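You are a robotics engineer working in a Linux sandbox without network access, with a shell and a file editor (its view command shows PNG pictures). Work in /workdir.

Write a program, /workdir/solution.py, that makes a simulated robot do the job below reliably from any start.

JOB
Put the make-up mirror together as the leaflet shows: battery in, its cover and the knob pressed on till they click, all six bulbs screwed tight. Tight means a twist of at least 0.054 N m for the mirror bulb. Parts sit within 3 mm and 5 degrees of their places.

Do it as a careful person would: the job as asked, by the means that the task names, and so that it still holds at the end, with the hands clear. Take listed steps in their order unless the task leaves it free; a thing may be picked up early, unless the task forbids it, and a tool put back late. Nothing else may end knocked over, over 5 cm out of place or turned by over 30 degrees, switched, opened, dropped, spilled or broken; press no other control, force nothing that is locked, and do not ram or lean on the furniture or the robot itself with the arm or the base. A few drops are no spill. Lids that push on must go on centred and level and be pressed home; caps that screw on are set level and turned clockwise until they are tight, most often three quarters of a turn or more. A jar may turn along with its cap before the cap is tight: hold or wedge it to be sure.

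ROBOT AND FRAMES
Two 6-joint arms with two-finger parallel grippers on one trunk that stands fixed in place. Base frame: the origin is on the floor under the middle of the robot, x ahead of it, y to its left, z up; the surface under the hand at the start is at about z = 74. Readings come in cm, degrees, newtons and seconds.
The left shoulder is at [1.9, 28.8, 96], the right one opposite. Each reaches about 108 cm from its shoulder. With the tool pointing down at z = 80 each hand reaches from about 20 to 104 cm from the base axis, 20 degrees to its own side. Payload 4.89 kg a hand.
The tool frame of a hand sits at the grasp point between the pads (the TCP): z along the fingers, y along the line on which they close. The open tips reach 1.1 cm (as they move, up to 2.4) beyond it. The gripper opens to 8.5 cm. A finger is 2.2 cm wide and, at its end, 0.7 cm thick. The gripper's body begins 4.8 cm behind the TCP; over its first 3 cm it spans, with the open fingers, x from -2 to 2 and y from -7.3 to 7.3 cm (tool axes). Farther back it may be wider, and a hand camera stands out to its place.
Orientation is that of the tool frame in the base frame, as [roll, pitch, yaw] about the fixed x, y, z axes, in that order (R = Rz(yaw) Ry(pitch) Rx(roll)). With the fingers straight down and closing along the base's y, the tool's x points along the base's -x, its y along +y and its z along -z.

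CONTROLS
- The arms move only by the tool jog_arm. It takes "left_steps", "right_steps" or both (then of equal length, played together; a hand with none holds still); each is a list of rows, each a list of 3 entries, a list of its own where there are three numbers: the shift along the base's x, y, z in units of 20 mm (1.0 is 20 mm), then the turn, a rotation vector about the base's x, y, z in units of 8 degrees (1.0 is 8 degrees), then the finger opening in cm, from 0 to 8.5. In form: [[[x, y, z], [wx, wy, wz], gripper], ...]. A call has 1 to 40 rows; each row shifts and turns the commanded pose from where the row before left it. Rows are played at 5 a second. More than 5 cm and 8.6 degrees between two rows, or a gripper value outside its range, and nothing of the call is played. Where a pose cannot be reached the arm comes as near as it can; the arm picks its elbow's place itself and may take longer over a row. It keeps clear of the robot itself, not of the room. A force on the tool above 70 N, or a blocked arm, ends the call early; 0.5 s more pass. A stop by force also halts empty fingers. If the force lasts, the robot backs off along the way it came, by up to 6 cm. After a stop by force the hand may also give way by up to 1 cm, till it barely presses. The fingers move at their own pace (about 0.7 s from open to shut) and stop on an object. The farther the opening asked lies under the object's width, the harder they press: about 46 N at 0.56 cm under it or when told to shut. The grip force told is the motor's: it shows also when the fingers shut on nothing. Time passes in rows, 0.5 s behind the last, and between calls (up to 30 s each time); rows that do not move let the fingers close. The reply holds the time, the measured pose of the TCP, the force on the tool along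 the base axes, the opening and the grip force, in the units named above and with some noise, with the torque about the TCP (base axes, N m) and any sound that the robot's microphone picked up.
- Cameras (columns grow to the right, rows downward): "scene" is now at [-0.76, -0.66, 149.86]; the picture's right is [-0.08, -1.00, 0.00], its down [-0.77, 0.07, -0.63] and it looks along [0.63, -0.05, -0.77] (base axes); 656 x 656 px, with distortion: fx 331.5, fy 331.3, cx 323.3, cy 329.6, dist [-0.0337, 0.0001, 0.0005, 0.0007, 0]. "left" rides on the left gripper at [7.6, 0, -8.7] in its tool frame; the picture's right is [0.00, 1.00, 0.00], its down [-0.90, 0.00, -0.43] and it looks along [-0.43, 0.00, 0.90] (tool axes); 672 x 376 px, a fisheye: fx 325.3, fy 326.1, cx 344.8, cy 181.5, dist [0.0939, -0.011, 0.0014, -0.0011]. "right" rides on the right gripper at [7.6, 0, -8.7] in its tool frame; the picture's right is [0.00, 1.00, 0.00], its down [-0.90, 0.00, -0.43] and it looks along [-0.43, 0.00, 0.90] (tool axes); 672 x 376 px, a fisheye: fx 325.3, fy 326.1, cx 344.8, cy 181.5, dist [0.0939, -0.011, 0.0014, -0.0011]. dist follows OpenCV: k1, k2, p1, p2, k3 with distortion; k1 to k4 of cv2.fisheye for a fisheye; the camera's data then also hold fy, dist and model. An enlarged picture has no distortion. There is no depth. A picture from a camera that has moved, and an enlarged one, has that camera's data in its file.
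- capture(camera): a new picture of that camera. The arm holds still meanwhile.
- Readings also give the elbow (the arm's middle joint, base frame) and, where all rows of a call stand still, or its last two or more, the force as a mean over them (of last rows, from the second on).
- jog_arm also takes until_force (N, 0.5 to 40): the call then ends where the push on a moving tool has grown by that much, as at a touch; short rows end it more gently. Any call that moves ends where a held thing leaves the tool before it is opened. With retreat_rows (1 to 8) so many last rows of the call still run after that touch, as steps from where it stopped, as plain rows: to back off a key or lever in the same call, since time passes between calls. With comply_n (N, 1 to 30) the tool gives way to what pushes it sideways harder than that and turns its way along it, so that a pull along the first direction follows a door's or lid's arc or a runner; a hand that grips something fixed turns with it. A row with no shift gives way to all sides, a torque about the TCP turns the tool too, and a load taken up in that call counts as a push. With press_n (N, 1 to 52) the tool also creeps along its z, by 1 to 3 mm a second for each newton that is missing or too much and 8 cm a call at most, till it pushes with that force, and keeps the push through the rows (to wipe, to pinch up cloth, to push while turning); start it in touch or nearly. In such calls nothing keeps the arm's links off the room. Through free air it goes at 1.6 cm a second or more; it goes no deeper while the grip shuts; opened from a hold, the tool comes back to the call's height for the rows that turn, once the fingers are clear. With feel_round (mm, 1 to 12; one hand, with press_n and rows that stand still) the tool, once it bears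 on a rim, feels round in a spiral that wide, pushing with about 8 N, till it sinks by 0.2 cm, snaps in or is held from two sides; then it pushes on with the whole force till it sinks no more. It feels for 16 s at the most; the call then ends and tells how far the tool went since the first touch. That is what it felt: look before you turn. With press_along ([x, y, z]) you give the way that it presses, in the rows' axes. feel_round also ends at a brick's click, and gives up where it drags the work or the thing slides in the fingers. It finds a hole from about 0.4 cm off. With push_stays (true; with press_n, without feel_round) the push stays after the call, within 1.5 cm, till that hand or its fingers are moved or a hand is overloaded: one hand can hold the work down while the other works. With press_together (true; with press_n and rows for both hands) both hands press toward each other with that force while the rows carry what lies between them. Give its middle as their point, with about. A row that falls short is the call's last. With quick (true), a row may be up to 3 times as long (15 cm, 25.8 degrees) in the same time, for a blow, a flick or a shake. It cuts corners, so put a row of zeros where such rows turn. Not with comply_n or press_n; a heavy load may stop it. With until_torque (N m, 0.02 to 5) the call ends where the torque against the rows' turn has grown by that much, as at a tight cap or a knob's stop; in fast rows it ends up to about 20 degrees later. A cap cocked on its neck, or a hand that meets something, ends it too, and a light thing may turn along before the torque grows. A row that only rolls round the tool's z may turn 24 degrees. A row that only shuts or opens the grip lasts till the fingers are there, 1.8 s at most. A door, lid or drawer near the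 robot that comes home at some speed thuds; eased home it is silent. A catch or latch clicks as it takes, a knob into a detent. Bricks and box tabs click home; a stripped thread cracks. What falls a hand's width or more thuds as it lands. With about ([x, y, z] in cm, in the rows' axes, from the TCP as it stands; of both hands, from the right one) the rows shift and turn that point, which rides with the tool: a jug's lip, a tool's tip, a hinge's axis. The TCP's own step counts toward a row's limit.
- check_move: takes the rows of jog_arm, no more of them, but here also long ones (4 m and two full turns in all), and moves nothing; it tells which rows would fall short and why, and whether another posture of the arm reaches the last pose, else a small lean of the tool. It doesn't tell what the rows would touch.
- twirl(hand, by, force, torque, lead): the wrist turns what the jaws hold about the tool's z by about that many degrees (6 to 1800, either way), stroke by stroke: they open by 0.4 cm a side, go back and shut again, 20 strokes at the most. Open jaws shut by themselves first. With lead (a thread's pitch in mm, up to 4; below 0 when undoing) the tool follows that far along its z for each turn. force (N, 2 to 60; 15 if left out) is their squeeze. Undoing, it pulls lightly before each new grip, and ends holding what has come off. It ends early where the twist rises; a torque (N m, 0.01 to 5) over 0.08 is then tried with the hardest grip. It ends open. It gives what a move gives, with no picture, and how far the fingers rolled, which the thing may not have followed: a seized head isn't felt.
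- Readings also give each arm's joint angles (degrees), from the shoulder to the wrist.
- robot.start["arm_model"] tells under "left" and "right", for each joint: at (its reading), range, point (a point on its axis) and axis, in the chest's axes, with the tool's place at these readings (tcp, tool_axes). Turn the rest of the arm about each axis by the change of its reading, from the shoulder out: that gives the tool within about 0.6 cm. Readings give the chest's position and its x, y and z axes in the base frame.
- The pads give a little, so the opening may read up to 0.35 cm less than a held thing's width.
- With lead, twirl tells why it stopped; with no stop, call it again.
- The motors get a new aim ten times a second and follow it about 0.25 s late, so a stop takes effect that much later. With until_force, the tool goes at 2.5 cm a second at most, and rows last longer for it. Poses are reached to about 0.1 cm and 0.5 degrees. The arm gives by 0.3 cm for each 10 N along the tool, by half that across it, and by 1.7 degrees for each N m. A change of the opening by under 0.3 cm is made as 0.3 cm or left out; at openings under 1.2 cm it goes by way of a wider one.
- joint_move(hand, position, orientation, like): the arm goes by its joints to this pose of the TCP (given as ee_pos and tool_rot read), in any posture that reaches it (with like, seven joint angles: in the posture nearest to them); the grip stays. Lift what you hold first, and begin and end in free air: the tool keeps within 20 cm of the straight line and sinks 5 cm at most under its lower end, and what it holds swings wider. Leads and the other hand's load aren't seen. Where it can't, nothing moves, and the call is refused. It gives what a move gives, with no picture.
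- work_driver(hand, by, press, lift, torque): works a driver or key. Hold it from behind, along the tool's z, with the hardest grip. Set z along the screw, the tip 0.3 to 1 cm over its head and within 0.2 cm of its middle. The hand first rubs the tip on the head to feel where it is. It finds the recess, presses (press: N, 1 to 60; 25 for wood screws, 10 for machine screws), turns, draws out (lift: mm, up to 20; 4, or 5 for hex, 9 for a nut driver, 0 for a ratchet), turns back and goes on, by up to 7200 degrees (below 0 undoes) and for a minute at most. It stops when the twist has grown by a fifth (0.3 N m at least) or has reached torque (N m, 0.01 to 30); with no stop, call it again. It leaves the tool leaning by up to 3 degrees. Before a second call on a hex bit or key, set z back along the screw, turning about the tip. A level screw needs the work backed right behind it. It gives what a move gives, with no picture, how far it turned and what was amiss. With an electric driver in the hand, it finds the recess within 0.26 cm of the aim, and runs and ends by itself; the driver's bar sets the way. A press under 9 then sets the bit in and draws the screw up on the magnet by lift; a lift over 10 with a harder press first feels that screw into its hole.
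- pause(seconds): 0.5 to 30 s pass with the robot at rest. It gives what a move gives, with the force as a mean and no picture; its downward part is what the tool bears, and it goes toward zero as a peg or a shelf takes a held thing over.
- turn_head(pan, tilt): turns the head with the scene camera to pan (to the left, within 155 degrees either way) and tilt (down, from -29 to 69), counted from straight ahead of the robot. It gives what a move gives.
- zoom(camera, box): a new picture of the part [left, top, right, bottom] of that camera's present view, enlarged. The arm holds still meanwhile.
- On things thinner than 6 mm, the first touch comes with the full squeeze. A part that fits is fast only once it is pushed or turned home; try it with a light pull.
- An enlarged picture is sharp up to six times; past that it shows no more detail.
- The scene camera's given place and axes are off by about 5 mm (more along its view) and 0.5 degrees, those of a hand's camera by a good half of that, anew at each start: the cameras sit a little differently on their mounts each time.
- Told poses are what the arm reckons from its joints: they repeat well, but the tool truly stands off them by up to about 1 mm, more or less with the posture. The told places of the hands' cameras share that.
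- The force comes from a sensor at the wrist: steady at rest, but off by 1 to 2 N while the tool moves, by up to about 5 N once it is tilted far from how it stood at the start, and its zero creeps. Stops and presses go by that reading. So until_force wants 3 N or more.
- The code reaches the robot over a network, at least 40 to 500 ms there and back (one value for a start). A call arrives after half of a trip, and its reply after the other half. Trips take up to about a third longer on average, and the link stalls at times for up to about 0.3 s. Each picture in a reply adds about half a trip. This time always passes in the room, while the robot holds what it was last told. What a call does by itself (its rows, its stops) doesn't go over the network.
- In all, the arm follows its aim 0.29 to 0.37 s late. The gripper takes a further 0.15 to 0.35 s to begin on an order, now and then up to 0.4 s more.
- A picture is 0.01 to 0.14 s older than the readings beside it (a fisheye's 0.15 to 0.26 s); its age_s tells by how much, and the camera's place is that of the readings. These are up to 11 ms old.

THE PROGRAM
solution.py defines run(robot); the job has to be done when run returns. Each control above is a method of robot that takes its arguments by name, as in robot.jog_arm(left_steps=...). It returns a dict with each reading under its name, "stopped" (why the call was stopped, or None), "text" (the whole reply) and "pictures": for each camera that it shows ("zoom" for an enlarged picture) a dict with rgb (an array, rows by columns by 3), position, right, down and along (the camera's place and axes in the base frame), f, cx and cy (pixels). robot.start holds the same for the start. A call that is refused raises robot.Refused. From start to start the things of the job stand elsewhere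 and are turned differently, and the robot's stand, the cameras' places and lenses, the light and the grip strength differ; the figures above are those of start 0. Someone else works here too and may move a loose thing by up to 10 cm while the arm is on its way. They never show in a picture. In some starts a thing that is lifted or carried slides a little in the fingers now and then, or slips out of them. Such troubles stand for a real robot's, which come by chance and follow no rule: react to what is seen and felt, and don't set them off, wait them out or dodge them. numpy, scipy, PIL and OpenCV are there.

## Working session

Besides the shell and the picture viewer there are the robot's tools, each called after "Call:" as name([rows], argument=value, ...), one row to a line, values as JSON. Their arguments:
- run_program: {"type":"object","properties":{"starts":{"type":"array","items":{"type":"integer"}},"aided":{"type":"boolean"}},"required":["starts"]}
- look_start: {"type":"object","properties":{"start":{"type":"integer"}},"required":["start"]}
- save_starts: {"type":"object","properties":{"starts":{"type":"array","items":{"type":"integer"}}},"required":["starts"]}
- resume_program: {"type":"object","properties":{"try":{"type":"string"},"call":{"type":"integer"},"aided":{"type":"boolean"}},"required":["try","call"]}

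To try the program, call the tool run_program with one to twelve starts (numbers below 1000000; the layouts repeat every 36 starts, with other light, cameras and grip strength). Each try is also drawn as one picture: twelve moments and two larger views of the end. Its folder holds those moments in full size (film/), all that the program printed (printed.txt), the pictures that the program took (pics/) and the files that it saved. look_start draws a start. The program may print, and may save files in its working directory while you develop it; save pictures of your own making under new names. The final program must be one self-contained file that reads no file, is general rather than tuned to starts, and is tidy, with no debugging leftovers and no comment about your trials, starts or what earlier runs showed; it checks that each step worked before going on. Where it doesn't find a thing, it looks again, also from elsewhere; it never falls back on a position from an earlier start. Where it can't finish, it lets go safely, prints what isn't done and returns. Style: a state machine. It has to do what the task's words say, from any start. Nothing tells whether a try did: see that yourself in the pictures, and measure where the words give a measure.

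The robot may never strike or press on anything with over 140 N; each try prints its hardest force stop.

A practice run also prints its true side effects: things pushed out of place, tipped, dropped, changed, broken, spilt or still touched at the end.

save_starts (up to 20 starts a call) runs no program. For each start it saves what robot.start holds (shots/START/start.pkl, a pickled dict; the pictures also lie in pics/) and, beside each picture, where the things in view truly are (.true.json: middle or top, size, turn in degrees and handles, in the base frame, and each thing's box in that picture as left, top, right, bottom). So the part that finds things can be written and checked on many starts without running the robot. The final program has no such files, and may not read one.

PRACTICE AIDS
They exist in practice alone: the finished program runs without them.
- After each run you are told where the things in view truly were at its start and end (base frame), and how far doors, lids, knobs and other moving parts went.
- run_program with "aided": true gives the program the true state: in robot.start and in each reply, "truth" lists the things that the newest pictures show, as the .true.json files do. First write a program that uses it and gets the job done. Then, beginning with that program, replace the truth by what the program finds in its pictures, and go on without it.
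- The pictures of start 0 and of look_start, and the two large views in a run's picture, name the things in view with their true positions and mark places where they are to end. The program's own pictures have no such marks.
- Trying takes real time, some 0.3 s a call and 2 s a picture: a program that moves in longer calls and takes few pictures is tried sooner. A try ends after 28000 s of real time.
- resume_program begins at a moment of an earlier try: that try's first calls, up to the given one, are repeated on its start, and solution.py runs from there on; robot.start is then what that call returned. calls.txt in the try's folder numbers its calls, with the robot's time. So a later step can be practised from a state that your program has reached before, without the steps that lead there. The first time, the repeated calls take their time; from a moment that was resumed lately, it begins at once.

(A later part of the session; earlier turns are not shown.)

```bash
cd /workdir && cat dev/src/e_arms.py && sed -n 1,330p dev/src/f_work.py
```

```text
# ---------------------------------------------------------------- driving the robot

FELL_SHORT = 'a pose was out of reach'


class Setback(Exception):
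    """A step did not go as planned; the job looks again and goes on from what it finds."""


class Arms:
    """Moves, grips and pictures, with the robot's latest readings."""

    def __init__(self, robot):
        self.robot, self.now = robot, robot.start
        self.jaws = {hand: min(float(self.now[hand + '_opening']), 8.5) for hand in HANDS}
        self.mount_error = {hand: np.eye(4) for hand in HANDS}
        self.lens = robot.start['pictures']
        self.sounds = []

    def call(self, control, **arguments):
        note.save()  # DEV
        try:
            reply = getattr(self.robot, control)(**arguments)
        except self.robot.Refused as refusal:
            raise Setback(f'{control} was refused: {refusal}') from refusal
        note.n += 1; note.last = reply.get('truth') or getattr(note, 'last', None)  # DEV
        note.lines(reply, self.robot)  # DEV
        if 'left_ee_pos' in reply:
            self.now = reply
        self.sounds += [line for line in reply['text'].splitlines() if line.startswith('heard')]
        return reply

    def tool(self, hand):
        T = shift(*self.now[hand + '_ee_pos'])
        T[:3, :3] = Rotation.from_euler('xyz', self.now[hand + '_tool_rot'], degrees=True).as_matrix()
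        return T

    def joints(self, hand):
        return np.delete(np.array(self.now[hand + '_joint angles'], float), 2)

    def opening(self, hand):
        return float(self.now[hand + '_opening'])

    def squeeze(self, hand):
        return float(self.now[hand + '_gripper_force'])

    def steady_force(self, hand):
        """The force on the tool as a mean over a moment's rest."""
        self.play(hand, [], 3)
        return np.array(self.now[hand + '_mean force'], float)

    def clicked(self):
        """Whether something snapped home since the sounds were last cleared, and did not come off again."""
        heard = ' '.join(self.sounds)
        return max(heard.rfind('snap'), heard.rfind('click')) > heard.rfind('pop')

    def play(self, hand, steps, rest=0, **options):
        """Plays steps (shift in cm, turn in degrees) and some still rows; tells why it stopped, if it did."""
        steps = np.vstack([np.reshape(steps, (-1, 6)), np.zeros((rest, 6))])
        rows = [[(step[:3] / 2).tolist(), (step[3:] / 8).tolist(), self.jaws[hand]] for step in steps]
        for first in range(0, len(rows), 40):
            reply = self.call('jog_arm', **{hand + '_steps': rows[first:first + 40]}, **options)
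            leant, short = 'leant on' in reply['text'], 'out of reach' in reply['text']
            if reply['stopped'] or leant or short:
                note('stopped', reply['stopped']) if 'until_force' not in options or not reply['stopped'] else 0  # DEV
                return reply['stopped'] or ('the arm leant on something' if leant else FELL_SHORT)
        return None

    def line(self, hand, target, pace=2.0, rest=0, **options):
        """Goes straight to a pose, `pace` cm a row."""
        step = step_between(self.tool(hand), target)
        rows = int(max(np.linalg.norm(step[:3]) / pace, np.linalg.norm(step[3:]) / 7.0)) + 1
        return self.play(hand, [step / rows] * rows, rest, **options)

    def settle(self, hand, target, tolerance=0.05):
        """Goes to a pose in free air and takes out what error remains."""
        for _ in range(4):
            step = step_between(self.tool(hand), target)
            if np.linalg.norm(step[:3]) < tolerance and np.linalg.norm(step[3:]) < 0.6:
                return
            if np.linalg.norm(step[:3]) < 0.3 and np.linalg.norm(step[3:]) < 1.5:
                stopped = self.play(hand, step * [0.8, 0.8, 0.8, 0.5, 0.5, 0.5], 1)
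            else:
                stopped = self.line(hand, target, 1.2, 1)
            if stopped:
                raise Setback(f'the {hand} hand was stopped: {stopped}')
        if distance(self.tool(hand), target) > tolerance + 0.3:
            raise Setback(f'the {hand} hand did not get to its place')

    def follow(self, hand, route, pace=1.0):
        """Follows straight lines between joint angles; tells whether the arm could keep to them."""
        dense = np.vstack([np.linspace(a, b, int(np.abs(b - a).max() * 3) + 2) for a, b in zip(route, route[1:])])
        poses = forward(hand, dense)[0]
        steps = step_between(poses[:-1], poses[1:])
        way = np.r_[0, np.cumsum(np.maximum(np.linalg.norm(steps[:, :3], axis=1) / 4.0,
                                            np.linalg.norm(steps[:, 3:], axis=1) / 7.5) / pace)]
        # The first and the last rows are shorter, to start and stop softly.
        rows = int(way[-1]) + 4
        length = np.minimum(np.minimum(np.arange(rows) + 1, rows - np.arange(rows)) / 4, 1)
        marks = np.searchsorted(way, np.cumsum(length) / length.sum() * way[-1] - 1e-9)
        poses = poses[np.minimum(marks, len(poses) - 1)]
        stopped = self.play(hand, step_between(np.concatenate([[self.tool(hand)], poses[:-1]]), poses), 1)
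        if stopped not in (None, FELL_SHORT):
            raise Setback(f'the {hand} hand was stopped on its way: {stopped}')
        return stopped is None

    def grip(self, hand, opening):
        self.jaws[hand] = float(opening)
        self.play(hand, [], 4)

    def picture(self, hand):
        return View(self.call('capture', camera=hand)['pictures'][hand], hand, self.tool(hand),
                    self.opening(hand), self.mount_error[hand])

    def enlarged(self, hand, point, radius):
        """An enlarged picture of what lies within `radius` of a point."""
        lens = self.lens[hand]
        local = moved(inverse(self.tool(hand) @ self.mount_error[hand] @ CAMERA), point)
        size = np.array(lens['rgb'].shape[1::-1])
        half = np.clip(lens['f'] * radius / np.linalg.norm(local), 50, size[1] / 2)
        middle = np.clip(through_lens(lens, local), half, size - half)
        box = np.r_[middle - half, middle + half].astype(int).tolist()
        return View(self.call('zoom', camera=hand, box=box)['pictures']['zoom'], hand, self.tool(hand),
                    self.opening(hand), self.mount_error[hand])


# ---------------------------------------------------------------- the steps of the job

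SURVEY_SPOTS = np.array([(8, -3), (33, 2), (20, 14), (-6, 10), (-14, -10), (20, -14), (44, -10), (42, 22), (-35, 5)])
# How far above its place a part may come to rest and still count as being in it.
ENGAGED = {'battery': 0.3, 'cover': 0.45, 'knob': 0.3, 'bulb': 0.55, 'frame': 1.0}
NUDGES = [(0, 0), (0.17, 0), (-0.17, 0), (0, 0.17), (0, -0.17)]
TIGHT = 0.075           # N m; the job asks for 0.054
PITCH = 0.3
THREAD_START = 0.35     # how deep a bulb's tip goes into a socket before it has to be turned
FIRST_TURN = (75, 240)  # the least and the most that a bulb is turned before it is let go
PULL = 1.5              # N that a bulb has to bear before it is let go


class Worker:
    """The steps of the job. Each checks its result, and raises a Setback if that is wrong."""

    def __init__(self, robot):
        self.arms, self.scene = Arms(robot), Scene()
        self.hand = HANDS[0]        # the hand at work,
        self.held = None            # the thing in it,
        self.hold = None            # that thing's pose in the tool frame
        self.width = None           # and the width by which it is held
        self.last_seen = None       # where a lost part was last seen
        self.calibrated = []
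        self.moves = 0              # how often a thing was taken
        self.rng = np.random.default_rng(0)

    # -- moving

    def space(self, hand, more=()):
        carried = self.held if hand == self.hand else None
        load = placed(self.hold, BLOCKS[carried.kind]) if carried else []
        return Space(hand, self.scene.blocks(carried) + list(more), self.arms.joints(OTHER[hand]),
                     self.arms.opening(hand), load)

    def route(self, hand, q):
        """A way to these joint angles; a longer one leads up first and passes over whatever may lie about."""
        start, near, high = self.arms.joints(hand), self.space(hand), self.space(hand, self.scene.clutter())
        if np.isnan(q).any():
            return None
        direct = near.route(start, q) if np.abs(q - start).max() <= 15 else None
        if direct is not None or near.gaps(q)[0] < -0.45:
            return direct
        for space in (high, near):
            ends = [near.way_out(end, space) for end in (start, q)]
            across = None if any(end is None for end in ends) else space.route(*ends)
            if across is not None:
                return [start, *across, q]
        return near.route(start, q)

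    def travel(self, hand, q):
        """Goes to these joint angles; where the arm strays from the way or is hemmed in, that is planned anew."""
        pace = 0.5 if self.held and self.held.kind in ('frame', 'foot') else 1.0
        for attempt in range(3):
            route = self.route(hand, q)
            if route is None and not self.back_out(hand):
                break
            if route is not None and self.arms.follow(hand, route, pace / (1 + attempt)):
                return
            note('strayed', self.arms.joints(hand), route and np.array(route))  # DEV
        raise Setback(f'there is no free way for the {hand} arm')

    def back_out(self, hand):
        """Feels its way out of a tight spot, back along the fingers or up with a load; tells whether it did."""
        space, q, tool = self.space(hand), self.arms.joints(hand), self.arms.tool(hand)
        frame_held = hand == self.hand and self.held is not None and self.held.kind == 'frame'
        out = shift(*3 * (Z if frame_held else -tool[:3, 2])) @ tool
        room = space.gaps(q)[0]
        if room > 0.5 or space.rate(out[None, None], np.sign(q[4]))[0][0] < room - 0.3:
            return False
        note('back out', room)  # DEV
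        self.arms.line(hand, out, 0.5, 1, until_force=5)
        return True

    def reach(self, tool, sign):
        self.travel(self.hand, backward(self.hand, tool, sign)[0])

    def farthest_behind(self, tool, sign, most, way=None):
        """The pose farthest back, by `most` at the most, for which the arm has room; by default along the fingers."""
        way = -tool[:3, 2] if way is None else way
        tools = np.array([shift(*back * way) @ tool for back in np.arange(most, 1.5, -0.5)])
        return tools[np.argmax(np.minimum(self.space(self.hand).rate(tools[:, None], sign)[0], 0))]

    def release(self, width, most=BACK_OFF, way=None):
        """Opens the jaws a little wider than a thing and draws them back from it."""
        arms, hand = self.arms, self.hand
        arms.grip(hand, opening_for(width))
        arms.line(hand, self.farthest_behind(arms.tool(hand), np.sign(arms.joints(hand)[4]), most, way), 0.5, 1)

    def take_turn(self, hand, park=PARKS[0]):
        """Makes this the hand at work, with the other one parked."""
        if np.abs(self.arms.joints(OTHER[hand]) - park).max() > 5:
            if park is not PARKS[0] or self.route(OTHER[hand], park) is None:
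                self.travel(hand, PARKS[0])
            self.travel(OTHER[hand], park)
        self.hand = hand

    def park(self):
        self.travel(self.hand, PARKS[0])
        self.travel(OTHER[self.hand], PARKS[0])

    # -- looking

    def locate(self):
        """Finds board, foot, frame and leaflet from high above."""
        for hand in HANDS:
            tool = self.arms.tool(hand)
            self.arms.line(hand, shift(0, 0, max(110 - tool[2, 3], 0)) @ tool, 4)
        views = []
        for change in ([0, 0, 0, 0, 0, 0], [0, 0, 0, 22, 0, 0], [-25, 0, 0, 0, 0, -25], [20, 0, 0, -15, 0, 20]):
            for hand in HANDS:
                self.travel(hand, PARKS[0] + change)
                views.append(self.arms.picture(hand))
            board, quality = find_board(views)
            note('board', quality, board)  # DEV
            if quality > GOOD_FIT + 0.1:
                break
        if quality < GOOD_FIT - 0.1:
            raise Setback('the parts board was not found')
        self.scene.things = [Thing('board', board), Thing('foot', board @ FOOT_ON_BOARD),
                             Thing('frame', board @ FRAME_IN_CRADLE), Thing('leaflet', find_leaflet(views, board)[0])]
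        return views

    def calibrate(self, hand):
        """Learns how the hand's camera is mounted, by turning it round over the board."""
        board, foot, frame = (self.scene.one(kind) for kind in ('board', 'foot', 'frame'))
        self.take_turn(hand)
        space = self.space(hand, self.scene.clutter())
        for spot in [(0, -3), (8, -3), (15, -2), (23, -2), (30, -4)]:
            q = backward(hand, board.pose @ shift(*spot, 14) @ turn(X, 180), 1.0)[0]
            stations = np.array([[*q[:5], roll] for roll in (-120, 0, 120)])
            if not workable(stations).all() or q[2] < 16 or space.gaps(stations).min() < 1:
                continue
            views = []
            for q in stations:
                self.travel(hand, q)
                views.append(self.arms.picture(hand))
            error, poses, quality = calibrate(views, [foot, board], [foot, frame])
            note('calibrate', hand, quality, step_between(CAMERA, error @ CAMERA), items=[('foot', poses[0])])  # DEV
            if quality > GOOD_FIT:
                self.arms.mount_error[hand] = error
                foot.pose, board.pose = poses
                frame.pose = board.pose @ FRAME_IN_CRADLE
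                self.calibrated.append(hand)
                return
        self.scene.things, self.calibrated = [], []
        raise Setback(f'the {hand} camera does not show the board where it seemed to be')

    def look_down_on(self, spot):
        """A picture from above a spot of the board, or None if no hand can get there."""
        ways = list(product((0, 15, 30), range(0, 360, 45)))
        tools = np.array([self.scene.one('board').pose @ shift(*spot, 0) @ turn(Z, heading) @ turn(X, 180 - lean)
                          @ shift(0, 3, -36) @ inverse(CAMERA) for lean, heading in ways])
        dislike = [lean / 15 + 0.5 * (heading % 180 > 0) for lean, heading in ways]
        options = []
        for hand in HANDS:
            space = Space(hand, self.scene.blocks() + self.scene.clutter(), PARKS[0], 8.5)
            cost, _, q = postures(space, tools[:, None], -1.0)
            cost += dislike + effort(q, self.arms.joints(hand)) + (hand != self.hand)
            options.append((cost.min(), hand, q[cost.argmin()]))
        cost, hand, q = min(options, key=lambda option: option[0])
        if not np.isfinite(cost):
            return None
        self.take_turn(hand)
        self.travel(hand, q)
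        if self.arms.jaws[hand] < 8.4:
            self.arms.grip(hand, 8.5)
        return self.arms.picture(hand)

    def spot_of(self, pose):
        return moved(inverse(self.scene.one('board').pose), pose[:3, 3])[:2]

    def missing(self):
        return [kind for kind, count in COUNT.items() if len(self.scene.every(kind)) < count]

    def survey(self):
        """Looks from one spot after the other until all loose parts are known; gives the views."""
        spots, fallen = SURVEY_SPOTS, self.last_seen is not None
        if fallen:
            near = self.spot_of(self.last_seen)
            spots = [near, *sorted(spots + self.rng.uniform(-4, 4, spots.shape), key=lambda s: np.hypot(*(s - near)))]
        views = []
        for spot in spots:
            view = self.look_down_on(spot) if self.missing() else None
            if view is None:
                continue
            views.append(view)
            note('survey', spot, view=view)  # DEV
            for kind in self.missing():
                misses = 0
                for point in likely_spots(view, self.scene, kind, fallen):
                    thing = recognise(self.arms.enlarged(self.hand, point, 5.5), self.scene, kind, point, fallen)
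                    misses += thing is None
                    self.scene.things += [thing] if thing else []
                    if kind not in self.missing() or misses == 2:
                        break
        self.last_seen = self.scene.one('foot').pose
        return views

    def find_again(self, thing):
        """Looks for the foot or the frame around where it was; the frame may stand in the foot or lie."""
        for aside in ((0, 0), (7, -7), (-7, -7), (20, -8), (-20, -8), (0, -20)):
            spot = self.spot_of(thing.pose) + aside
            view = self.look_down_on(spot)
            if view is None:
                continue
            if thing.kind == 'frame' and (pose := find_standing(view, self.scene)) is not None:
                thing.place = 'seat'
                return self.scene.update(thing, pose)
            pose, quality = find_moved(view, self.scene, thing, spot)
            note('find again', thing.kind, quality, view=view, items=[(thing.kind, pose)])  # DEV
            if quality > GOOD_FIT + 0.1:
                thing.place = None
                return self.scene.update(thing, pose)
        if thing.place is None:
            raise Setback(f'the {thing.kind} was not found')
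        thing.lost = False
        self.find_again(self.scene.one('foot'))     # the whole mirror may have been moved

    def lose(self, thing, why):
        """Forgets where a thing is, so that it is looked for again."""
        if thing is self.held:
            self.scene.update(thing, self.arms.tool(self.hand) @ self.hold)
            self.held = None
        self.last_seen, thing.lost, thing.place = thing.pose, True, None
        if thing.kind in COUNT:
            self.scene.things.remove(thing)
        return Setback(f'the {thing.kind} {why}')

    def look_again_at(self, thing):
        """Measures a thing from close by."""
        blockers = self.scene.blockers(thing)
        if thing.kind in ('frame', 'foot'):
            view = self.arms.picture(self.hand)
            pose, quality = fit_large(view, thing.kind, [thing.pose], blockers)
        else:
            view = self.arms.enlarged(self.hand, thing.pose[:3, 3], 6.0)
            if thing.place is None:
                pose, quality = fit_loose(view, self.scene, thing.kind, [thing.pose], blockers)
            else:
                pose, quality = fit([view], SHAPE[thing.kind], thing.pose, (0.15, 0.15, 0.02, 1, 1, 0), blockers)
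        note('again', thing.kind, quality, step_between(thing.pose, pose), view=view, items=[(thing.kind, pose)])  # DEV
        if quality < GOOD_FIT or (thing.place is not None and distance(pose, thing.pose) > 0.6):
            raise self.lose(thing, 'is not where it was')
        self.scene.update(thing, pose)

    def look_at_held(self, view):
        """Measures how the held thing sits between the pads, be it as it was taken or after a slide."""
        kind, tool = self.held.kind, self.arms.tool(self.hand)
        about = tool @ shift(*self.hold[:3, 3]) if kind in COUNT else tool
        doubt = (0.15, 0.03, 0.1, 3, 4, 3) if kind == 'bulb' else (0.15, 0.03, 0.02, 0.1, 0.2, 0.3)
        slide = np.array([0.55, 0, 0.45, 0, 10, 0])
        blockers = [(bulb.pose, SHAPE['bulb']) for bulb in self.scene.every('bulb') if bulb is not self.held]
        pose, quality = fit([view], SHAPE[kind], tool @ self.hold, doubt, blockers, about)
        slid, slid_quality = fit([view], SHAPE[kind], tool @ self.hold, doubt + slide, blockers, about)
        note('held', kind, quality, slid_quality, step_between(self.hold, inverse(tool) @ pose), step_between(self.hold, inverse(tool) @ slid), view=view, items=[(kind, pose), (kind, slid)])  # DEV
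        if slid_quality > quality + (0.08 if kind in SIZE else 0.05 if kind == 'bulb' else 0):
            pose, quality = slid, slid_quality
        if quality < 0.3:
            raise Setback(f'the {kind} cannot be made out between the fingers')
        self.hold = inverse(tool) @ pose

    def look_at_goal(self, goal):
        """Measures the held thing, and under it the thing that is to take it."""
        held, base = self.held, goal.base
        view = (self.arms.enlarged(self.hand, goal.pose[:3, 3], 9) if held.kind in COUNT
                else self.arms.picture(self.hand))
        self.look_at_held(view)
        if goal.place is None or held.kind == 'frame':      # the frame hides the foot
            return
        blockers = self.scene.blockers(base, held) + [(view.tool @ self.hold, SHAPE[held.kind])]
        seen, quality = fit([view], SHAPE[base.kind], base.pose, (0.25, 0.25, 0, 0, 0, 0.6), blockers,
                            shift(*goal.pose[:3, 3]))
        note('base', base.kind, quality, step_between(base.pose, seen), view=view, items=[(base.kind, seen)])  # DEV
        if quality > GOOD_FIT:
            self.scene.update(base, seen)
        elif held.kind in SIZE:
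            base.lost = True
            raise Setback('the foot is not where it was')

    # -- taking and putting

    def check_hold(self):
        if abs(self.arms.opening(self.hand) - self.width) > 0.6 or self.arms.squeeze(self.hand) < 4:
            raise self.give_up_hold('is no longer held')

    def give_up_hold(self, why):
        """Frees the hand of what it held, or still holds badly."""
        setback = self.lose(self.held, why)
        self.release(self.width)
        return setback

    def take(self, thing, plan):
        """Looks at the thing from close by, grips it and lifts it."""
        arms, hand, grasp = self.arms, plan.hand, plan.grasp
        self.moves += 1
        note('take', thing.kind, hand, plan.cost, grasp.dislike, plan.sign, plan.park[0], plan.goal.place)  # DEV
        self.take_turn(hand, plan.park)
        if arms.jaws[hand] > opening_for(grasp.width):
            arms.grip(hand, opening_for(grasp.width))
        self.reach(thing.pose @ grasp.look, plan.sign)
        arms.grip(hand, opening_for(grasp.width))
        self.look_again_at(thing)
        space = Space(hand, self.scene.blocks(thing), plan.park, opening_for(grasp.width))
        if space.rate(pick_stations(thing.pose, [grasp]), plan.sign, SLACK)[0][0] < 0:
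            raise Setback(f'the {thing.kind} lies differently from what was planned for')
        tool = thing.pose @ grasp.tool
        arms.settle(hand, tool @ shift(0, 0, -2.5), 0.1)
        if arms.line(hand, tool, 0.3, 1, until_force=6):
            arms.line(hand, arms.tool(hand) @ shift(0, 0, -3), 0.7, 1)
            self.scene.snags.append(thing.pose[:3, 3])
            raise self.lose(thing, 'lies differently: the fingers met something')
        arms.settle(hand, tool, 0.08)
        arms.grip(hand, grasp.width - 0.4 if thing.kind == 'bulb' else 0)
        note('gripped', thing.kind, arms.opening(hand), arms.now[hand + '_gripper_force'], arms.force(hand))  # DEV
        self.held, self.width, thing.place = thing, grasp.width, None
        self.hold = inverse(arms.tool(hand)) @ thing.pose
        self.hold[1, 3] = inverse(grasp.tool)[1, 3]
        self.check_hold()
        arms.line(hand, shift(0, 0, LIFT) @ arms.tool(hand), 0.5, 1)
        self.check_hold()
        if thing.kind not in COUNT:
            self.look_at_held(arms.picture(hand))

    def placing(self, goals):
        """The goal that the hand can best bring its thing to as it is held, and the wrist's sign; or None."""
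        if not goals:
            return None
```

```bash
cd /workdir && sed -n 330,600p dev/src/f_work.py && cat dev/src/g_job.py
```

```text
            return None
        space = Space(self.hand, self.scene.blocks(self.held), self.arms.joints(OTHER[self.hand]),
                      opening_for(self.width))
        stations = put_stations(goals, inverse(self.hold))
        cost, sign, q = postures(space, stations, SLACK)
        sight = moved(stations[:, 1], np.linspace(CAMERA[:3, 3], self.hold[:3, 3], 12)[:-2])
        cost += [goal.dislike for goal in goals] + effort(q, self.arms.joints(self.hand))
        cost += np.clip(1.8 - block_gaps(sight, space.blocks).min(1), 0, 3)
        return (goals[cost.argmin()], sign[cost.argmin()]) if np.isfinite(cost.min()) else None

    def put(self, goals):
        """Carries the held thing to one of the goals, lines it up by sight and lets go of it there."""
        thing, nudges, choice = self.held, list(NUDGES), None
        if thing.kind == 'bulb':        # from higher up the camera sees past the bulbs that stand about
            goals = goals + [replace(goal, hover=goal.hover + 3, dislike=goal.dislike + 0.6) for goal in goals]
        for _ in range(len(NUDGES) + 4):
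            choice = (choice and self.placing([choice[0]])) or self.placing(goals)
            if not choice or not nudges:
                break
            goal, sign = choice
            self.reach(self.tool_over(goal, goal.hover), sign)
            self.check_hold()
            self.look_at_goal(goal)
            off = step_between(self.arms.tool(self.hand), self.tool_over(goal, goal.hover))
            if np.abs(off / [1, 1, 1, 6, 6, 6]).max() < 0.5 and self.lower(goal, nudges.pop(0)):
                return self.let_go(goal)
        raise Setback(f'the {thing.kind} could not be brought into its place')

    def set_aside(self):
        """Puts the held thing down where it can be taken up again."""
        thing = self.held
        rings = self.scene.standing_goals(thing) if thing.kind == 'bulb' else []
        self.put(rings if self.placing(rings) else self.scene.resting_goals(thing))

    def set_down(self):
        """Lowers the held thing straight down until it bears, and lets go of it."""
        arms, hand = self.arms, self.hand
        arms.line(hand, shift(0, 0, TABLE_Z - arms.tool(hand)[2, 3]) @ arms.tool(hand), 0.4, 1, until_force=5)
        raise self.give_up_hold('had to be set down')

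    def tool_over(self, goal, height):
        return shift(0, 0, height) @ goal.pose @ inverse(self.hold)

    def lower(self, goal, nudge):
        """Lowers the held thing until it bears; if it has not gone into its place, lifts it again and says so."""
        arms, hand, kind = self.arms, self.hand, self.held.kind
        across = unit(arms.tool(hand)[:3, 1] * (1, 1, 0))
        aside = shift(*(nudge[0] * np.cross(across, Z) + nudge[1] * across))

        def above():
            return arms.tool(hand)[2, 3] - self.tool_over(goal, 0)[2, 3]

        arms.settle(hand, aside @ self.tool_over(goal, goal.hover - 0.6), 0.04)
        arms.sounds.clear()
        note('above', arms.force(hand), items=[(kind, arms.tool(hand) @ self.hold)])  # DEV
        arms.line(hand, aside @ self.tool_over(goal, -0.12 if goal.place else -0.6), 0.15, 1, until_force=5)
        note('lowered', above(), arms.force(hand), arms.sounds, items=[(kind, arms.tool(hand) @ self.hold)])  # DEV
        if goal.place and above() > ENGAGED[kind]:
            arms.play(hand, [], 2, press_n=8, press_along=[0, 0, -1], feel_round=2 if kind == 'bulb' else 3)
            note('felt', above(), step_between(self.tool_over(goal, 0), arms.tool(hand)), arms.force(hand), arms.sounds, items=[(kind, arms.tool(hand) @ self.hold)])  # DEV
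            arms.play(hand, (0, 0, 0.2, 0, 0, 0), 1)
        self.check_hold()
        if goal.place is None:
            return True
        if above() < ENGAGED[kind]:
            felt = step_between(self.tool_over(goal, 0), arms.tool(hand))
            self.scene.update(goal.base, shift(*felt[:2], 0) @ goal.base.pose)
            return True
        arms.line(hand, shift(0, 0, goal.hover - above()) @ arms.tool(hand), 0.5, 1)
        return False

    def let_go(self, goal):
        thing = self.held
        self.held, thing.place = None, goal.place
        if (thing.kind, goal.place) == ('frame', 'seat'):
            # The frame may sink onto the fingers; they draw out level, so that it does not ride along on them.
            self.scene.update(thing, goal.base.pose @ SEAT['frame'])
            self.release(self.width, goal.back_off + 1.5, thing.pose[:3, 2])
        else:
            self.scene.update(thing, goal.pose)
            self.release(self.width)
        note('let go', self.arms.force(self.hand), self.arms.sounds, (inverse(thing.pose) @ self.arms.tool(self.hand))[:3, 3], items=[(thing.kind, thing.pose)])  # DEV
        if goal.place is not None:
            self.check_place(thing)

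    def check_place(self, thing):
        """Makes sure by sight that a thing sits where it was put."""
        small = thing.kind in COUNT
        view = self.arms.enlarged(self.hand, thing.pose[:3, 3], 6) if small else self.arms.picture(self.hand)
        about = thing.pose if small else thing.pose @ shift(0, -11.5, 0)
        pose, quality = fit([view], SHAPE[thing.kind], thing.pose, [0.2 if small else 0.45] * 3 + [2] * 3,
                            self.scene.blockers(thing), about)
        off = step_between(about, pose @ inverse(thing.pose) @ about)[:3]
        note('placed', thing.kind, quality, off, step_between(thing.pose, pose), view=view, items=[(thing.kind, pose)])  # DEV
        if quality < 0.35 or np.linalg.norm(off if small else off * Z) > 0.6:
            raise self.lose(thing, 'did not stay in its place')
        if not small:       # the foot may have slid with the frame
            foot = self.scene.one('foot')
            self.scene.update(foot, shift(*off[:2], 0) @ foot.pose)

    def press(self, thing):
        """Presses a part down with the shut fingertips until it clicks."""
        arms, hand, top = self.arms, self.hand, thing.pose @ shift(0, 0, SIZE[thing.kind][2] / 2)
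        ways = list(product((0, 12, -12, 25, -25), range(0, 360, 30)))
        tools = np.array([top @ turn(Z, heading) @ turn(X, 180) @ turn(Y, tilt)
                          @ shift(0.9 * np.sign(tilt), 0, -tip_reach(0)) for tilt, heading in ways])
        stations = np.stack([shift(0, 0, height) @ tools for height in (0.0, 2.0)], 1)
        options = []
        for hand in HANDS:
            cost, sign, q = postures(Space(hand, self.scene.blocks(thing), PARKS[0], 0), stations)
            cost += [abs(tilt) / 8 for tilt, _ in ways] + 2 * effort(q, arms.joints(hand))
            options.append((cost.min(), hand, sign[cost.argmin()], *stations[cost.argmin()]))
        cost, hand, sign, touching, hovering = min(options, key=lambda option: option[0])
        if not np.isfinite(cost):
            raise Setback(f'the {thing.kind} cannot be reached to press it')
        self.take_turn(hand)
        arms.line(hand, shift(0, 0, 1.5) @ arms.tool(hand))
        arms.grip(hand, 0)
        self.reach(hovering, sign)
        arms.settle(hand, hovering, 0.08)
        arms.line(hand, shift(0, 0, -0.3) @ touching, 0.2, until_force=5)
        note('touch', step_between(touching, arms.tool(hand)), arms.force(hand), arms.sounds)  # DEV
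        for force in (14, 23, 32, 41, 48, 52):
            arms.play(hand, [], 6, press_n=force, press_along=[0, 0, -1])
            note('press', force, step_between(touching, arms.tool(hand)), arms.force(hand), arms.sounds)  # DEV
            if arms.clicked():
                break
        arms.settle(hand, hovering, 0.3)
        if not arms.clicked():
            raise self.lose(thing, 'did not click')
        thing.fast = True

    # -- screwing

    def look_at_socket(self, index, pulled=0.0):
        """Measures the standing frame, above all around one socket, and the bulb in the hand.

        The frame stands where it was, or has followed a pull by `pulled`.
        """
        frame, tool = self.scene.one('frame'), self.arms.tool(self.hand)
        mouth = frame.pose @ shift(*SOCKETS[index], SOCKET_MOUTH)
        views = [self.arms.picture(self.hand), self.arms.enlarged(self.hand, moved(mouth, (0, 0, 2)), 4.5)]
        blockers = self.scene.blockers(frame, self.held)
        if self.held:
            self.look_at_held(views[1])
            blockers.append((tool @ self.hold, SHAPE['bulb']))
        for doubt in ((0.3, 0.1, 0.3, 0.6 + 2 * pulled, 1.0, 0.4), (1.2, 0.1, 1.2, 1.0, 5.0, 0.5)):
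            seen, quality = best_of(fit(views, SHAPE['frame'], frame.pose @ shift(0, 0, out), doubt, blockers, mouth)
                                    for out in {0.0, pulled})
            if quality > GOOD_FIT:
                break
        note('socket', index, quality, step_between(mouth, seen @ inverse(frame.pose) @ mouth), view=views[0], items=[('frame', seen)])  # DEV
        note('', view=views[1], items=[('frame', seen)])  # DEV
        if quality < GOOD_FIT:
            self.scene.one('foot').lost = True
            raise Setback('the mirror is not where it was')
        self.scene.update(frame, seen)

    def start_thread(self, index):
        """Sets the held bulb into a socket, turns it until the thread holds it and lets go of it."""
        arms, hand, bulb, frame = self.arms, self.hand, self.held, self.scene.one('frame')
        for nudge in [(0, 0), *NUDGES]:
            stroke = self.scene.stroke(frame.pose, index, hand, arms.joints(OTHER[hand]), inverse(self.hold),
                                       bulb, SLACK)
            note('stroke', index, stroke.sign, stroke.start, stroke.length)  # DEV
            if stroke.length < FIRST_TURN[0]:
                break
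            angles = np.arange(0, min(stroke.length, FIRST_TURN[1]) + 1, 7.5)
            start = stroke.start + (stroke.length - angles[-1]) / 2

            def tool_at(depth, angle=0.0):
                return (in_socket(frame.pose, index, depth) @ shift(*nudge, 0) @ turn(Z, -start - angle)
                        @ inverse(self.hold))

            self.reach(tool_at(-1.5), stroke.sign)
            self.check_hold()
            for _ in range(3):
                before = arms.tool(hand)
                self.look_at_socket(index)
                arms.settle(hand, tool_at(-0.7), 0.04)
                if np.linalg.norm(np.cross(arms.tool(hand)[:3, 3] - before[:3, 3], frame.pose[:3, 2])) < 0.25:
                    break
            if self.turn_in(index, tool_at, angles):
                self.held, bulb.place = None, ('socket', index)
                bulb.pose = in_socket(frame.pose, index, THREAD_START + PITCH * angles[-1] / 360)
                return self.release(GLOBE)
            self.check_hold()
        raise Setback('the bulb did not catch in its socket')

    def depth_in(self, index):
        """How deep the held bulb's tip is in a socket."""
        mouth = in_socket(self.scene.one('frame').pose, index, 0)
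        return -(inverse(mouth) @ self.arms.tool(self.hand) @ self.hold)[2, 3]

    def turn_in(self, index, tool_at, angles):
        """Pushes the bulb lightly on the thread and turns it; unless it then holds on, draws it out again."""
        arms, hand, frame = self.arms, self.hand, self.scene.one('frame')
        outward = frame.pose[:3, 2]
        # The frame gives way to the push, the more so the higher up it is pushed.
        pushed = THREAD_START + 0.1 + 0.008 * (in_socket(frame.pose, index)[2, 3] - BOARD_Z - FOOT_HEIGHT)
        free = arms.steady_force(hand) @ outward
        arms.line(hand, tool_at(pushed), 0.15, 1, until_force=5)
        note('in', self.depth_in(index), pushed, bool(arms.now['stopped']), arms.steady_force(hand) @ outward - free, items=[('bulb', arms.tool(hand) @ self.hold), ('frame', frame.pose)])  # DEV
        if self.depth_in(index) > THREAD_START - 0.2:
            tools = np.array([tool_at(pushed + PITCH * angle / 360, angle) for angle in angles])
            arms.play(hand, step_between(tools[:-1], tools[1:]), 1)
            note('turned', self.depth_in(index), arms.now['stopped'], arms.steady_force(hand) @ outward - free, arms.sounds, items=[('bulb', arms.tool(hand) @ self.hold), ('frame', frame.pose)])  # DEV
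            rest = THREAD_START + PITCH * angles[-1] / 360
            if self.holds_on(index, free, rest):
                arms.line(hand, shift(*(self.depth_in(index) - rest) * outward) @ arms.tool(hand), 0.3, 1)
                return True
        arms.line(hand, shift(*(self.depth_in(index) + 1.5) * outward) @ arms.tool(hand), 0.4, 1, until_force=6)
        return False

    def holds_on(self, index, free, rest):
        """Pulls lightly at the bulb: in the thread it resists, or else the light mirror is seen to follow it."""
        arms, hand, frame = self.arms, self.hand, self.scene.one('frame')
        standing, outward = frame.pose, frame.pose[:3, 2]
        for _ in range(7):
            arms.play(hand, (*0.16 * outward, 0, 0, 0), 1)
            pull = free - arms.steady_force(hand) @ outward
            note('pull', self.depth_in(index), pull)  # DEV
            if pull > PULL:
                return True
        try:
            self.look_at_socket(index, max(rest - 0.1 - self.depth_in(index), 0))
        except Setback:
            return True     # in doubt it is safer to let go than to drag the mirror along
        followed = self.depth_in(index) > 0.1
        note('followed', self.depth_in(index))  # DEV
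        self.scene.update(frame, standing)
        return followed

    def tighten(self, index, plan):
        """Twirls the bulb in a socket until it has twice stood up to the twist."""
        arms, hand, frame, bulb = self.arms, plan.hand, self.scene.one('frame'), self.scene.at(('socket', index))
        depth = -moved(inverse(in_socket(frame.pose, index, 0)), bulb.pose[:3, 3])[2]

        angle = min(plan.length - 2 * STROKE_STEP, 120)

        def tool_at(depth):
            return in_socket(frame.pose, index, depth) @ turn(Z, -plan.start - (plan.length - angle) / 2) @ AXIAL_GRASP

        self.take_turn(hand, plan.park)
        if arms.jaws[hand] != opening_for(GLOBE):
            arms.grip(hand, opening_for(GLOBE))
        self.reach(self.farthest_behind(tool_at(0.5), plan.sign, 4.0), plan.sign)
        self.look_at_socket(index)
        arms.settle(hand, tool_at(-1.5), 0.05)
        stopped, stalls = arms.line(hand, tool_at(depth), 0.4, 1, until_force=6), 0
        total = []  # DEV
        for _ in range(0 if stopped else 18):
            arms.settle(hand, tool_at(depth), 0.08)
            reply = arms.call('twirl', hand=hand, by=float(angle), force=10, torque=TIGHT, lead=10 * PITCH)
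            stopped, rolled = reply['stopped'] or '', abs(reply['fingers rolled'])
            total.append(round(rolled) if not stopped else (round(rolled), stopped[:14]))  # DEV
            depth = min(depth + PITCH * rolled / 360, BULB_TIP - BULB_COLLAR)
            stalls = (stalls + 1 if rolled < 10 else 1) if 'twist' in stopped else 0
            if stalls == 2 or 'nothing' in stopped:
                break
        note('twirled', index, total, depth, arms.sounds, items=[('bulb', in_socket(frame.pose, index)), ('frame', frame.pose)])  # DEV
        self.release(GLOBE)
        bulb.pose = in_socket(frame.pose, index, BULB_TIP - BULB_COLLAR if stalls == 2 else depth)
        self.look_at_socket(index)      # the frame has some play in the foot
        self.check_place(bulb)
        if stalls < 2:
            raise Setback('the bulb did not get tight')
        bulb.fast = True


# ---------------------------------------------------------------- the state machine

MOST_MOVES = 70
MOST_SETBACKS = 30


class Job:
    """Each state does one step and gives the state to go on with.

    A state whose work is done already just passes on, so after a setback the job runs through them anew.
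    """

    def __init__(self, robot):
        self.worker = Worker(robot)
        self.scene = self.worker.scene
        self.views = []         # pictures from above, until the leaflet has been measured in them
        self.tries_to_free = 0

    def run(self):
        state, setbacks = self.locate, 0
        while state and setbacks < MOST_SETBACKS and self.worker.moves < MOST_MOVES:
            try:
                state = state()
            except Setback as setback:
                print(f'{state.__name__}: {setback}')
                note('SETBACK', state.__name__, setback)  # DEV
                state, setbacks = self.recover, setbacks + 1
        self.finish()

    # -- states

    def locate(self):
        if not self.scene.things:
            self.views = self.worker.locate()
        return self.calibrate

    def calibrate(self):
        for hand in reversed(HANDS):
            if hand not in self.worker.calibrated:
                self.worker.calibrate(hand)
        return self.survey

    def survey(self):
        for thing in self.scene.things:
            if thing.lost:
                self.worker.find_again(thing)
        views = self.worker.survey()
        if self.views:
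            for view in self.views:
                view.correct(self.worker.arms.mount_error[view.hand])
            self.scene.one('leaflet').pose, _ = find_leaflet(self.views + views, self.scene.one('board').pose)
            self.views = []
            note('things', items=[(t.kind, t.pose) for t in self.scene.things[1:]])  # DEV
        return self.insert_battery

    def insert_battery(self):
        return self.press_cover if self.seat('battery') else self.insert_battery

    def press_cover(self):
        return self.press_knob if self.seat('cover') and self.press('cover') else self.press_cover

    def press_knob(self):
        return self.stand_bulbs if self.seat('knob') and self.press('knob') else self.press_knob

    def stand_bulbs(self):
        """Stands the bulbs in their rings, from where they can be taken end on, while the frame is out of the way."""
        scene = self.scene
        if scene.one('frame').place is None and scene.lying_bulbs():
            if (self.move_one_of(scene.lying_bulbs(), scene.standing_goals)
                    or self.shift_foot(scene.foot_place([0], FOOT_ASIDE, Scene.frees_a_bulb))):
                return self.stand_bulbs
        return self.place_foot

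    def place_foot(self):
        """Measures the foot anew, and shifts it a little if the arms could not get at all sockets as it stands."""
        if self.scene.one('frame').place is None:
            self.worker.find_again(self.scene.one('foot'))
            self.shift_foot(self.scene.better_foot_place())
        return self.raise_frame

    def raise_frame(self):
        return self.screw_bulbs if self.seat('frame') else self.raise_frame

    def screw_bulbs(self):
        frame = self.scene.one('frame')
        for index in self.open_sockets():
            plan = self.scene.screwing(frame.pose, index)
            if plan is None:
                continue
            if self.scene.at(('socket', index)):
                self.worker.tighten(index, plan)
            elif self.fetch_bulb(plan):
                self.worker.start_thread(index)
            return self.screw_bulbs
        return None

    def recover(self):
        """Empties the hand."""
        if self.worker.held:
            self.tries_to_free += 1
            self.worker.check_hold()
            if self.tries_to_free > 3:
                self.worker.set_down()
            self.worker.set_aside()
        self.tries_to_free = 0
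        frame = self.scene.one('frame')
        if frame and frame.place == 'seat':     # make sure that it still stands
            frame.lost = True
        return self.locate

    def finish(self):
        """Lets go of everything, draws both arms back and tells what is not done."""
        for step in [self.recover] * 4 + [self.worker.park]:
            try:
                step()
            except Setback as setback:
                print(f'finish: {setback}')
        left = [kind for kind in SEAT if not self.is_done(kind)] + [f'bulb {i + 1}' for i in self.open_sockets()]
        print('Not done: ' + ', '.join(left) if left else 'The mirror is put together.')

    # -- what the states share

    def is_done(self, kind):
        thing = self.scene.one(kind)
        return thing is not None and thing.place == 'seat' and (thing.fast or kind in ('battery', 'frame'))

    def open_sockets(self):
        bulbs = [self.scene.at(('socket', index)) for index in range(len(SOCKETS))]
        return [index for index, bulb in enumerate(bulbs) if bulb is None or not bulb.fast]

    def seat(self, kind):
        """Brings a part to its seat on the foot, or a step nearer to that; tells whether it is there."""
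        thing = self.scene.one(kind)
        if thing is None:
            raise Setback(f'the {kind} was not found')
        goals_for = self.scene.righting_goals if tumbled(kind, thing.pose) else lambda _: self.scene.seat_goals(kind)
        if thing.place is None and not self.move_one_of([thing], goals_for):
            self.make_way(thing)
        return thing.place == 'seat'

    def press(self, kind):
        thing = self.scene.one(kind)
        if not thing.fast:
            self.worker.press(thing)
        return thing.fast

    def move_one_of(self, things, goals_for):
        """Takes the handiest of the things to one of its goals, or else to where that can be done from."""
        for parks in (PARKS[:1], PARKS[1:]):
            plans = [(self.scene.transfer(thing, goals_for(thing), parks=parks), thing) for thing in things]
            if any(plan for plan, _ in plans):
                plan, thing = min((option for option in plans if option[0]), key=lambda option: option[0].cost)
                goals = goals_for(thing)
                self.worker.take(thing, plan)
                self.worker.put(goals)
                return True
        for thing in things:
            plan = self.scene.relay(thing, goals_for(thing))
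            if plan:
                self.worker.take(thing, plan)
                self.worker.put([plan.goal])
                return True
        return False

    def shift_foot(self, goal):
        """Takes the foot to a goal, if there is one, and tells whether it did."""
        foot = self.scene.one('foot')
        if goal is None or not self.move_one_of([foot], lambda _: [goal]):
            return False
        foot.lost = True
        self.worker.find_again(foot)
        return True

    def make_way(self, thing):
        """Moves the nearest loose part away from a thing that no hand can get at."""
        def away(other):
            rings = self.scene.standing_goals(other) if other.kind == 'bulb' else []
            return rings or [goal for goal in self.scene.resting_goals(other) if distance(goal.pose, thing.pose) > 12]

        loose = [other for other in self.scene.things if other.kind in COUNT and other is not thing
                 and other.place is None and distance(other.pose, thing.pose) < (20 if other.kind == 'bulb' else 12)]
        for other in sorted(loose, key=lambda other: distance(other.pose, thing.pose)):
            if self.move_one_of([other], away):
                return
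        raise self.worker.lose(thing, 'cannot be reached')

    def fetch_bulb(self, screwing):
        """Takes a standing bulb with the hand that is to screw it in, or first brings one within its reach."""
        scene = self.scene

        def lifting(bulb, ring):
            source = bulb.pose if bulb.place == ('ring', ring) else scene.ring_pose(ring)
            return scene.transfer(bulb, scene.ring_goals([ring]), [screwing.hand], [screwing.park], source)

        spare = [bulb for bulb in scene.every('bulb') if bulb.place is None or bulb.place[0] == 'ring']
        if not spare:
            raise Setback('a bulb was not found')
        plans = [(lifting(bulb, bulb.place[1]), bulb) for bulb in spare if bulb.place]
        if any(plan for plan, _ in plans):
            plan, bulb = min((option for option in plans if option[0]), key=lambda option: option[0].cost)
            self.worker.take(bulb, plan)
            return True
        handy = {bulb: [ring for ring in scene.free_rings(bulb) if lifting(bulb, ring)] for bulb in spare}
        if not self.move_one_of(spare, lambda bulb: scene.ring_goals(handy[bulb])):
            raise self.worker.lose(spare[0], 'cannot be reached')
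        return False


def run(robot):
    note.start(robot); job = Job(robot); note.worker = job.worker; note.restore(job.worker)  # DEV
    try: return job.run()  # DEV
    finally: note.end()  # DEV
    Job(robot).run()
```

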